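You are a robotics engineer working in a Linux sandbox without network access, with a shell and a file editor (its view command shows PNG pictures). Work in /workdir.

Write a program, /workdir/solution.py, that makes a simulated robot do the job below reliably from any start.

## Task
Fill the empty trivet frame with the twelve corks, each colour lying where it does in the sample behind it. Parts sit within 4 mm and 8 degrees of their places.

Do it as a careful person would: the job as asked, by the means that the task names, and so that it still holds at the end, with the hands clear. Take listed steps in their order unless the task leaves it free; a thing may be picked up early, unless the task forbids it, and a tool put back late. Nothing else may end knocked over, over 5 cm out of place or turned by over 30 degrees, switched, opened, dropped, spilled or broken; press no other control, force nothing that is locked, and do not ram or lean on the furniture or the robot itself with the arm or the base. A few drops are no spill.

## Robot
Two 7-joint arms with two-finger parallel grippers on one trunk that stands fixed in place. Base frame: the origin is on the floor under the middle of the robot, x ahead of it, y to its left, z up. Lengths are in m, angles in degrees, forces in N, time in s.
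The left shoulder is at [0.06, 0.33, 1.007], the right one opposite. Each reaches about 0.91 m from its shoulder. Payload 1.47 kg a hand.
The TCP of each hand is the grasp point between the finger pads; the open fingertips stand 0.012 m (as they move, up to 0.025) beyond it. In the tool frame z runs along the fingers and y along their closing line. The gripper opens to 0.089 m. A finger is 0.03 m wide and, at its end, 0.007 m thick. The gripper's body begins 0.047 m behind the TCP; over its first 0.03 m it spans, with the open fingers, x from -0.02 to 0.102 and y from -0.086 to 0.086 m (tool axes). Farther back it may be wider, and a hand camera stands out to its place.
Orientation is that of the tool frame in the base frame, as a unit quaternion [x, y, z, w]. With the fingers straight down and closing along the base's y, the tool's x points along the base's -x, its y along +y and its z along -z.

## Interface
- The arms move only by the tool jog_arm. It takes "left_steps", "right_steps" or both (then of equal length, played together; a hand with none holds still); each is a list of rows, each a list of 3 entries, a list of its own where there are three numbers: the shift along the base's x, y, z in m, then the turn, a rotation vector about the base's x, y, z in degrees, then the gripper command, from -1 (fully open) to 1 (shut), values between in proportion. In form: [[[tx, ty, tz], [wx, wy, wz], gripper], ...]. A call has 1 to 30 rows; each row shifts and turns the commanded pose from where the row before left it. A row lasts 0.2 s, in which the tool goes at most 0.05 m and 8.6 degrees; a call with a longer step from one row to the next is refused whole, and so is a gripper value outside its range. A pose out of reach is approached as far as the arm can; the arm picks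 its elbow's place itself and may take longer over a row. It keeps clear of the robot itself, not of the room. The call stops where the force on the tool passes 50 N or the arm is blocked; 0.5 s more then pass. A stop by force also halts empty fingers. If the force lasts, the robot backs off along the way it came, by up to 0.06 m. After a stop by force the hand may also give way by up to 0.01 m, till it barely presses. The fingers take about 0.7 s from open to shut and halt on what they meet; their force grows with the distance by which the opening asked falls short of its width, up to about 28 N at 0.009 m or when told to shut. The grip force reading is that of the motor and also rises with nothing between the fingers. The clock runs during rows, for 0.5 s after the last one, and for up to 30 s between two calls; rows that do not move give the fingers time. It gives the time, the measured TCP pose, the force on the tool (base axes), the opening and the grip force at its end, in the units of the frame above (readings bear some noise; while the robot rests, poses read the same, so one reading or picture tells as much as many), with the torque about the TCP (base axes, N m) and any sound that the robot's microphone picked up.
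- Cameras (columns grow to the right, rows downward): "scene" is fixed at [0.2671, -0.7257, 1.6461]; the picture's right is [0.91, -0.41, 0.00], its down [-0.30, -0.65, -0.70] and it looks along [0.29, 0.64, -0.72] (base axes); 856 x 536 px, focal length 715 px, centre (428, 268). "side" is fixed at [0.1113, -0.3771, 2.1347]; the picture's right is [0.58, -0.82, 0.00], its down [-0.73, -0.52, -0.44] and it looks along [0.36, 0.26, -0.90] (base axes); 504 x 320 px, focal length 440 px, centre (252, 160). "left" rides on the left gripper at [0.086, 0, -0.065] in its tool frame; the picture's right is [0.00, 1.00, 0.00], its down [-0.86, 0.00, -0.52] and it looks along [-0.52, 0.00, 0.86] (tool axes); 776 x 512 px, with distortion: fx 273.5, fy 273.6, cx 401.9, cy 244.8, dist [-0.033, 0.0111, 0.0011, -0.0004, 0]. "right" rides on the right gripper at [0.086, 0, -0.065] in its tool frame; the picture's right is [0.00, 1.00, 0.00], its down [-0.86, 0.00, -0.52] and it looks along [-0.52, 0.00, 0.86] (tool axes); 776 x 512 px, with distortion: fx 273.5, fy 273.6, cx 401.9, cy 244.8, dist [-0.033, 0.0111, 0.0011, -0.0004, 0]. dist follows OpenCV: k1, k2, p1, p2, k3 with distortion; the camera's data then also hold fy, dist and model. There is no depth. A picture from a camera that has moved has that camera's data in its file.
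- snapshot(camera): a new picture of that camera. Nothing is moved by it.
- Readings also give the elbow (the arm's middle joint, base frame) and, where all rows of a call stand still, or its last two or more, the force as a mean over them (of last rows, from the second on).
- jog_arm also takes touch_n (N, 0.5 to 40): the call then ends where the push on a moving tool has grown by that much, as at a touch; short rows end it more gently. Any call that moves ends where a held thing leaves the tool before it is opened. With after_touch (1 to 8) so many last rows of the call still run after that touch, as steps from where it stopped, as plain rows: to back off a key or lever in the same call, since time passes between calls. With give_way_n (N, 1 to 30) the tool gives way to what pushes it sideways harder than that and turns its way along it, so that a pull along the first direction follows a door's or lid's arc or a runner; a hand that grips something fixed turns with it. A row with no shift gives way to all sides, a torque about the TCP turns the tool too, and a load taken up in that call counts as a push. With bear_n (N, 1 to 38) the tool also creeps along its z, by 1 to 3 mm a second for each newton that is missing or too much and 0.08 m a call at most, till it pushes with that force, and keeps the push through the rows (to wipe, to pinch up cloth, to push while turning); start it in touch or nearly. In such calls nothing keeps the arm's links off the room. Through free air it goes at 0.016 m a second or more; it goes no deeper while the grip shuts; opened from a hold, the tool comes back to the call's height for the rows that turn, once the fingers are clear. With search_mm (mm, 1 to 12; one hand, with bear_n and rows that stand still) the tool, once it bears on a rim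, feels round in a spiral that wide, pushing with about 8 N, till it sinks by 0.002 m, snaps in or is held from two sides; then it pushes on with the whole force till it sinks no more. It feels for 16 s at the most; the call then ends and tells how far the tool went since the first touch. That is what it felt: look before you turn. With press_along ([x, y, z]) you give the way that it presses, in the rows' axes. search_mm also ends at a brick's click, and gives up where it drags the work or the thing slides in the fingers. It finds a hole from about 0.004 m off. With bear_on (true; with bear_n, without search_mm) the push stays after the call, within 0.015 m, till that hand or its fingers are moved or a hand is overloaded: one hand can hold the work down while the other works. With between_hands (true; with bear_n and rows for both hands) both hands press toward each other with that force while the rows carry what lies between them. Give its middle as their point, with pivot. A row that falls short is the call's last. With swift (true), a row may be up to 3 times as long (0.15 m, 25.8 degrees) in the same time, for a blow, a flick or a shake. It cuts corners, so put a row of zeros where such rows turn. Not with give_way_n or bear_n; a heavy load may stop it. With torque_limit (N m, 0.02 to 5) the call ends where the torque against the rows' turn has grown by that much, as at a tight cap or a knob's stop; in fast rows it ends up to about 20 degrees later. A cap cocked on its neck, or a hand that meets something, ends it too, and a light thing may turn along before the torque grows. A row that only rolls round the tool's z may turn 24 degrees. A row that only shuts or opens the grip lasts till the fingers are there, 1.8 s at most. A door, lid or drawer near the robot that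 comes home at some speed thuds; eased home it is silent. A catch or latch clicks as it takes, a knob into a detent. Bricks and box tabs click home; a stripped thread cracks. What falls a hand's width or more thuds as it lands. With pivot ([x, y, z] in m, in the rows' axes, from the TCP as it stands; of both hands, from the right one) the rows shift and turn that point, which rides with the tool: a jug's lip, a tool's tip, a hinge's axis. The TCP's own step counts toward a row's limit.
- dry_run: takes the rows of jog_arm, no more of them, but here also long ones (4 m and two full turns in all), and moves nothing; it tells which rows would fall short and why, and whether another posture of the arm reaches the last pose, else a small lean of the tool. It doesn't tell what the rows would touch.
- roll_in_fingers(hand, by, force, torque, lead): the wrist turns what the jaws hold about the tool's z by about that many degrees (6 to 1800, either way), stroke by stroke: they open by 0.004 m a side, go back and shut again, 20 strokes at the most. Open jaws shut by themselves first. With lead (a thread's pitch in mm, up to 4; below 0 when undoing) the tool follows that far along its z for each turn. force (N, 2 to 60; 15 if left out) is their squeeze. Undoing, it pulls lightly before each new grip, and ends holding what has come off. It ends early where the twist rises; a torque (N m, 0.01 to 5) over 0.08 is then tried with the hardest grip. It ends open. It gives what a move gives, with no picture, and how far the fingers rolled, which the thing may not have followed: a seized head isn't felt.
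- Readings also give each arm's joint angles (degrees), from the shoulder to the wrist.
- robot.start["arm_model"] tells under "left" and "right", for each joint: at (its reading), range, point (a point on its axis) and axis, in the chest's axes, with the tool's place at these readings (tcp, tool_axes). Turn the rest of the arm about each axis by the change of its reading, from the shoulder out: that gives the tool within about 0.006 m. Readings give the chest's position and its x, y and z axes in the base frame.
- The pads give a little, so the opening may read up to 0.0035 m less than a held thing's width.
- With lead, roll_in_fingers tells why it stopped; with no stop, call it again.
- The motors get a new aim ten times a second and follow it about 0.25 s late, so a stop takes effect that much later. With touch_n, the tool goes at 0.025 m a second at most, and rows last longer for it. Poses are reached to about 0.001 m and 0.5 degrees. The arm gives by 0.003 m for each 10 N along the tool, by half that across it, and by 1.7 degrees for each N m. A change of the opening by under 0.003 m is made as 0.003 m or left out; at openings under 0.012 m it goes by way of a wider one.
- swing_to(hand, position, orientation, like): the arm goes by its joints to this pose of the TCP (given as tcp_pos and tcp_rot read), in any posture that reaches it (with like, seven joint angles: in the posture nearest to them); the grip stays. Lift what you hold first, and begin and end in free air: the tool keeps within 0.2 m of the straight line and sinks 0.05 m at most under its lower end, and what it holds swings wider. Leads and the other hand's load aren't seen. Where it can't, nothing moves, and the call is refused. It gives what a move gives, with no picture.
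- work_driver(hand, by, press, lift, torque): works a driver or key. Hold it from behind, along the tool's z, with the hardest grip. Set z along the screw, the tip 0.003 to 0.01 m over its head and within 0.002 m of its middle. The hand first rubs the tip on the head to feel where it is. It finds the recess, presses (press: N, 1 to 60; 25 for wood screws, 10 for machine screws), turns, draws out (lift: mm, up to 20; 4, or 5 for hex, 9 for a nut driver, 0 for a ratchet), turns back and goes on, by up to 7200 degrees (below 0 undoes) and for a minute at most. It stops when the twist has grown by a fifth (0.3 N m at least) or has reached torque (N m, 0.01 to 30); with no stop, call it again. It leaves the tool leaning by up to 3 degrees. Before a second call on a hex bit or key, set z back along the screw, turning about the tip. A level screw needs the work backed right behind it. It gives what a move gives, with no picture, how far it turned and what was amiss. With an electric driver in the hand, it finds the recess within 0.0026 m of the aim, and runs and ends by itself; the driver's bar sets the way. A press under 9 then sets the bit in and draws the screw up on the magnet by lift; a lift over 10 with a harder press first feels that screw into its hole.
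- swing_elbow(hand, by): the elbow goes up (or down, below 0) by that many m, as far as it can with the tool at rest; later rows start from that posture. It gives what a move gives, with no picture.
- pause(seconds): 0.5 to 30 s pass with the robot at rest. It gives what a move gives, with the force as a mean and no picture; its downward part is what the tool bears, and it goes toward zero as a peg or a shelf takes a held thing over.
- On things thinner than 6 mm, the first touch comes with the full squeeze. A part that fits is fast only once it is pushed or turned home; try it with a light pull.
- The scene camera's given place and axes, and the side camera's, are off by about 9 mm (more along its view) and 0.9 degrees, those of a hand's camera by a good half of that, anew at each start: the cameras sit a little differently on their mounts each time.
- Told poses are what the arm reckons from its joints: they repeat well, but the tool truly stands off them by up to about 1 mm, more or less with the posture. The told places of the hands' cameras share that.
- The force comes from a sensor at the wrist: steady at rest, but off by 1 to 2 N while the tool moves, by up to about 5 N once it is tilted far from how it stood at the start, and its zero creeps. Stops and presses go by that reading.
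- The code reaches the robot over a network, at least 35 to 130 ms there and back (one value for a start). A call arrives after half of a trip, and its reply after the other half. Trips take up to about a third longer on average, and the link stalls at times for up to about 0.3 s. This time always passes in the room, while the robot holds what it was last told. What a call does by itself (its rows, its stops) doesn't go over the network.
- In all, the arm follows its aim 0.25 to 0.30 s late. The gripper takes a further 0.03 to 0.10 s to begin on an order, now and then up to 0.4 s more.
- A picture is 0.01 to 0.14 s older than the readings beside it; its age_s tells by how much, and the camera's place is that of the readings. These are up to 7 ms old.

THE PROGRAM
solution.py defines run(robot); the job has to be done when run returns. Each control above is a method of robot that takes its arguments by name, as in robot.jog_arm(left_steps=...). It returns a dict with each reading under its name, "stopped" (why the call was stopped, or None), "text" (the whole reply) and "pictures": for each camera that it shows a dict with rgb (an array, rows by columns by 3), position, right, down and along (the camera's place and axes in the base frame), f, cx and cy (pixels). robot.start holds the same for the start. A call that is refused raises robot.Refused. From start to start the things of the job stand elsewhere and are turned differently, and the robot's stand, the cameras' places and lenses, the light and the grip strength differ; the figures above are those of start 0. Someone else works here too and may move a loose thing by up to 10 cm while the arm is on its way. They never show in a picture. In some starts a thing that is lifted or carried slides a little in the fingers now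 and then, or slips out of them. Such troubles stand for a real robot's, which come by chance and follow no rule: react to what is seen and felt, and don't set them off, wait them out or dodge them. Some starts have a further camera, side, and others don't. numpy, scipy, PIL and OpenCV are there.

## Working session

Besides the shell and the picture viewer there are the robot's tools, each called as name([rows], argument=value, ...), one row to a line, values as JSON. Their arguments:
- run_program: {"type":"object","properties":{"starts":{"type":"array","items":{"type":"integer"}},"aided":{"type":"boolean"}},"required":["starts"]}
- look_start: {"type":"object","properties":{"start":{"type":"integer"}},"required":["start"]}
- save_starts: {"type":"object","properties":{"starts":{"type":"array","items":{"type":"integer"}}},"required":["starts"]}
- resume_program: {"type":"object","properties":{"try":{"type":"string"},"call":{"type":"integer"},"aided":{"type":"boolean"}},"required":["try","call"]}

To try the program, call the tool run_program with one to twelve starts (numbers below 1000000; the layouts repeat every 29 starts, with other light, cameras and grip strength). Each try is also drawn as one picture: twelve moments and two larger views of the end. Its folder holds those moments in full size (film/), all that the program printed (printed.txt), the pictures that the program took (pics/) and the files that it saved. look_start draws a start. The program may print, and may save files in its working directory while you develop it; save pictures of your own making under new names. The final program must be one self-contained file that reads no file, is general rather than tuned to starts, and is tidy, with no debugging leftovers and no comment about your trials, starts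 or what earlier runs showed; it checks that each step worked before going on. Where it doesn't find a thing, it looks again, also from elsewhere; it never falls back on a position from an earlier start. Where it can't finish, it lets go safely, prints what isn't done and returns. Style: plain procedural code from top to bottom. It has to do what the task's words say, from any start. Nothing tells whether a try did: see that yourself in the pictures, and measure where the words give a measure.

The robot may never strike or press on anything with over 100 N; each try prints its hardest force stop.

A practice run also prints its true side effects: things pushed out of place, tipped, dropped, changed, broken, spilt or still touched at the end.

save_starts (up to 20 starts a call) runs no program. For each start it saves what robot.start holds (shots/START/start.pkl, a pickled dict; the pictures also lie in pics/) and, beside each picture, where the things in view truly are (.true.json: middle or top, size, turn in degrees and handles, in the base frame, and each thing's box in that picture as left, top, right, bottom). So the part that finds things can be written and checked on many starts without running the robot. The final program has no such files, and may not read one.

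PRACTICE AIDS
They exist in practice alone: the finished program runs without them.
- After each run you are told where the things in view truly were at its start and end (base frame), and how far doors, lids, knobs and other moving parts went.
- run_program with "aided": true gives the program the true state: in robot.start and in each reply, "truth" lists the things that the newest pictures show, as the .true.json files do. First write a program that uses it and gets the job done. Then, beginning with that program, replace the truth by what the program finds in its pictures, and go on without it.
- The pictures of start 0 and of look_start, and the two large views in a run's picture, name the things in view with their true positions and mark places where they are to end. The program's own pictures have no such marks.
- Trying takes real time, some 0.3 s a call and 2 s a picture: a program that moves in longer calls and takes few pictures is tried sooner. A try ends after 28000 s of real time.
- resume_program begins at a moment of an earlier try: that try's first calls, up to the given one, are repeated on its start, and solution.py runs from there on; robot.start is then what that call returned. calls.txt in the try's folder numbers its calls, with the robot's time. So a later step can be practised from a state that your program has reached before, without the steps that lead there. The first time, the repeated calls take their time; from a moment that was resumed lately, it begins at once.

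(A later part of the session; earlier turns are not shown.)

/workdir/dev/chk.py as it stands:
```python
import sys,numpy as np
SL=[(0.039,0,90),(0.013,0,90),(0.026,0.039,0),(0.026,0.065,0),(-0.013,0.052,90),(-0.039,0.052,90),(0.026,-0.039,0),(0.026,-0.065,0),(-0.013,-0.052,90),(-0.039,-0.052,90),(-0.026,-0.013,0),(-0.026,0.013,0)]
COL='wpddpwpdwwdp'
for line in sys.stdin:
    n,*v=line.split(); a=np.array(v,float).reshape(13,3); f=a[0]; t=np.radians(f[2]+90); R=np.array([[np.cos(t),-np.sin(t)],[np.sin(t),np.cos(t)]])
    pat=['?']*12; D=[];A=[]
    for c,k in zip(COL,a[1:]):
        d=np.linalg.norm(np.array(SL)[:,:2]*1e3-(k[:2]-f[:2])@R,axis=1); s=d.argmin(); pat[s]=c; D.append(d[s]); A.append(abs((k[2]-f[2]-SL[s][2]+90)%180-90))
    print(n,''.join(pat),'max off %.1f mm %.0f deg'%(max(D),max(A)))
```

```bash
cd /workdir; python dev/chk.py <<'E'
1183 547 15 -90 560 15 180 534 67 0 573 -24 -90 521 28 -90 573 80 -90 587 15 0 508 -37 180 521 2 -90 509 67 0 534 -37 180 573 53 -91 573 -50 -90
20417 657 -115 -92 643 -166 178 645 -62 -2 681 -155 -92 632 -101 -92 685 -51 -92 620 -61 -2 681 -180 -92 684 -76 -92 695 -116 -2 670 -115 179 630 -126 -92 617 -165 178
35902 697 -55 -88 709 -54 -178 682 -4 2 672 -69 -88 671 -43 -88 720 10 -88 656 -5 2 726 -119 -88 724 -92 -88 735 -53 2 686 -107 -178 721 -14 -88 660 -109 -178
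88140 590 -93 -92 576 -144 178 618 -29 -92 615 -132 -92 617 -55 -92 579 -40 -2 603 -93 -2 550 -144 178 564 -104 -92 553 -40 -2 629 -94 178 565 -79 -91 614 -158 -92
131313 657 -115 -92 670 -115 178 646 -62 -2 684 -76 -91 631 -101 -93 685 -50 -92 620 -61 -2 681 -180 -92 682 -155 -92 696 -116 -2 642 -166 179 631 -127 -92 617 -166 178
267853 590 -93 -92 576 -144 179 618 -28 -92 615 -132 -92 564 -78 -92 579 -41 -2 604 -93 -1 550 -143 178 564 -104 -92 553 -40 -1 628 -94 178 617 -55 -91 614 -158 -91
375951 701 -82 -91 715 -82 179 690 -30 -1 675 -95 -91 728 -45 -91 729 -18 -91 663 -30 -1 661 -133 179 726 -121 -91 740 -83 0 687 -134 179 676 -69 -91 725 -148 -91
488240 690 -20 -90 677 -72 180 677 31 0 716 -59 -90 664 -8 -90 716 44 -90 652 31 0 652 -72 180 664 -34 -90 728 -20 0 703 -20 -179 716 18 -90 716 -85 -90
555787 690 30 -90 678 -22 180 677 82 0 716 -8 -90 664 43 -90 716 94 -90 651 82 0 716 -35 -90 664 18 -90 703 30 -1 729 30 -179 716 68 -90 652 -22 -180
653259 690 -120 -90 678 -172 180 678 -68 0 664 -133 -90 716 -159 -90 716 -55 -90 652 -68 0 652 -172 180 716 -81 -90 729 -120 -180 704 -120 180 664 -107 -90 716 -185 -90
777820 738 40 -91 751 39 179 765 105 -91 712 28 -90 713 54 -91 727 92 -1 776 39 -1 698 -12 179 764 1 -91 700 93 -1 724 -12 179 765 79 -91 763 -26 -91
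833820 687 -55 -88 675 -107 -179 711 10 -88 661 -68 -89 660 -43 -89 672 -3 1 647 -4 2 714 -118 -89 714 -92 -88 725 -54 2 700 -54 -179 712 -16 -88 649 -108 -178
E
awk '{printf "%s", ($4=="jog_arm")?".":($4=="snapshot")?"S":"W"} END{print ""}' runs/023_start267853/calls.txt; awk '{printf "%s", ($4=="jog_arm")?".":($4=="snapshot")?"S":"W"} END{print ""}' runs/023_start88140/calls.txt
python - <<'E'
import cv2,numpy as np,glob
ims=[]
for r in sorted(glob.glob('/workdir/runs/023_*'),key=lambda r:int(r.split('start')[-1])):
    p=max(glob.glob(r+'/pics/*.png'),key=lambda p:int(p.split('/')[-1].split('_')[0]))
    im=cv2.resize(cv2.imread(p)[:440],None,fx=.62,fy=.62,interpolation=cv2.INTER_AREA); cv2.putText(im,r.split('_')[-1],(5,20),0,.6,(0,255,255),2); ims.append(im)
cv2.imwrite('/workdir/dev/a.png',np.vstack([np.hstack(ims[i:i+3]) for i in range(0,12,3)]))
E
cmp solution.py runs/023_start1183/solution.py && echo "solution.py is the tested file"
```

```text
1183 wwdppwdpwpdd max off 1.0 mm 1 deg
20417 wwdppwdpwpdd max off 1.2 mm 1 deg
35902 wwdppwdpwpdd max off 1.3 mm 0 deg
88140 wwdppwdpwpdd max off 1.2 mm 1 deg
131313 wwdppwdpwpdd max off 1.0 mm 1 deg
267853 wwdppwdpwpdd max off 1.2 mm 1 deg
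375951 wwdppwdpwpdd max off 1.6 mm 1 deg
488240 wwdppwdpwpdd max off 1.4 mm 1 deg
555787 wwdppwdpwpdd max off 1.0 mm 1 deg
653259 wwdppwdpwpdd max off 1.0 mm 0 deg
777820 wwdppwdpwpdd max off 1.1 mm 1 deg
833820 wwdppwdpwpdd max off 1.6 mm 1 deg
WW.S.S.S.S.W.S.S.S.S.S.S.W.S.S......S.S........W.S......S.S........S.....S.S........S.....S.S........S......S.S........S......S.S........W.S.....S.S........S.....S.S........S......S.S........S......S.S........S.....S.S........W.S.....S.S..................W.S.W
WW.S.S.S.S.W.S.S.S.S.S.S.W.S.S......S.S........W.S......S.S........S.....S.S........S.....S.S........S......S.S........S......S.S........W.S.....S.S........S.....S.S........S......S.S........S......S.S........S.....S.S........W.S.....S.S........W.S.W
solution.py is the tested file
```

View /workdir/dev/a.png

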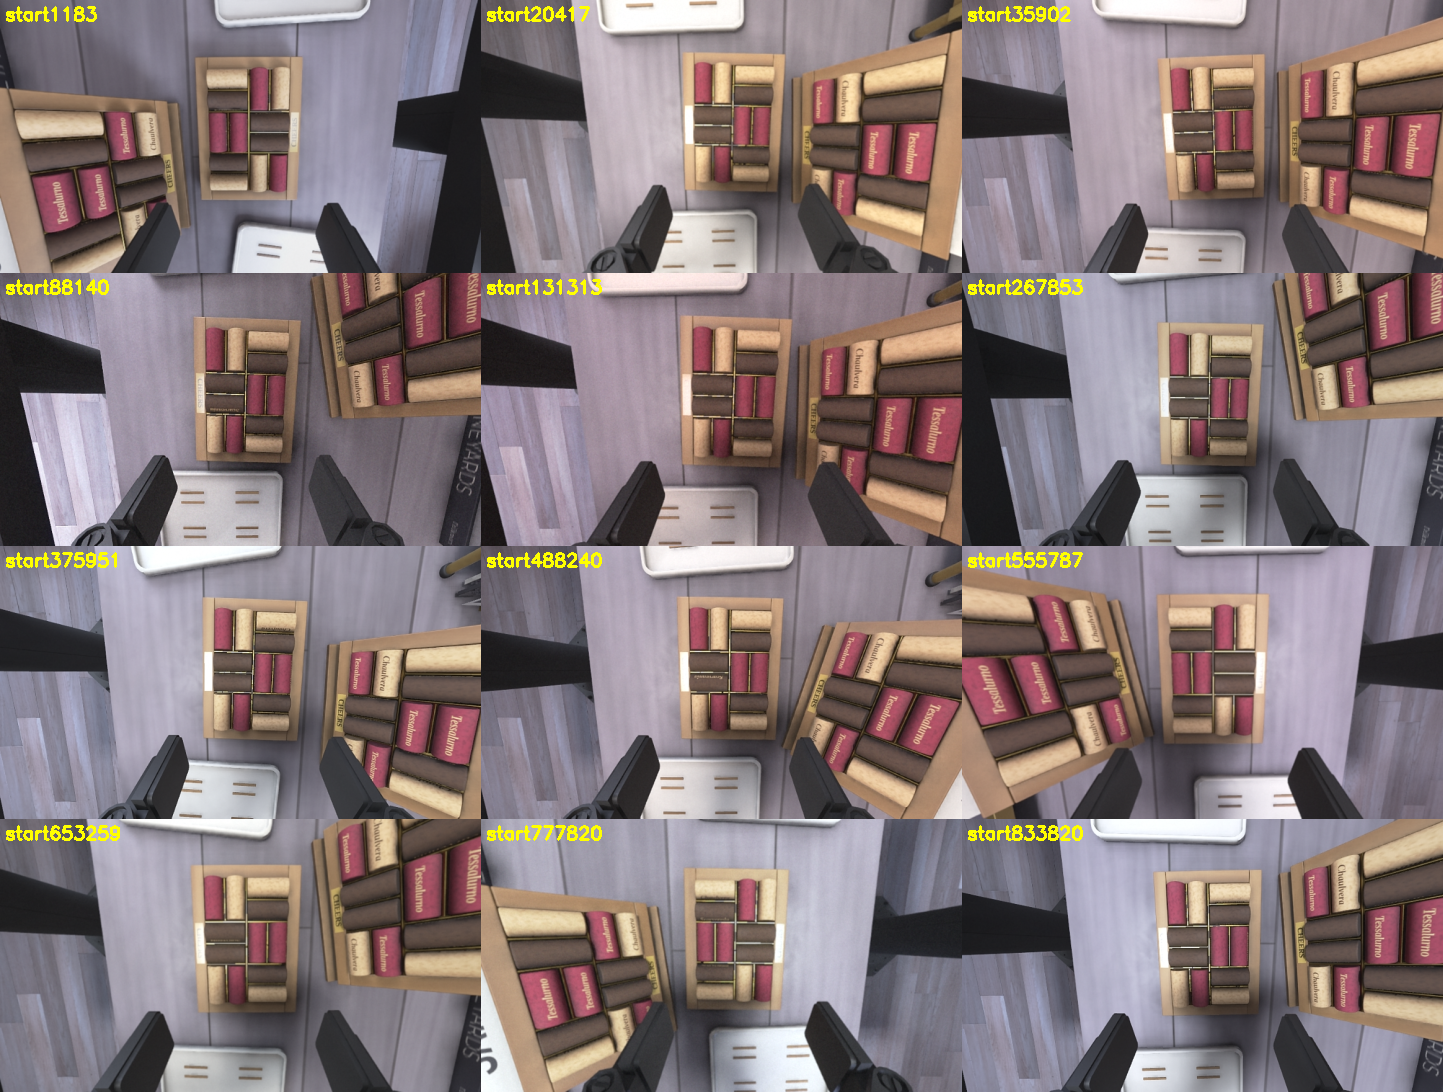

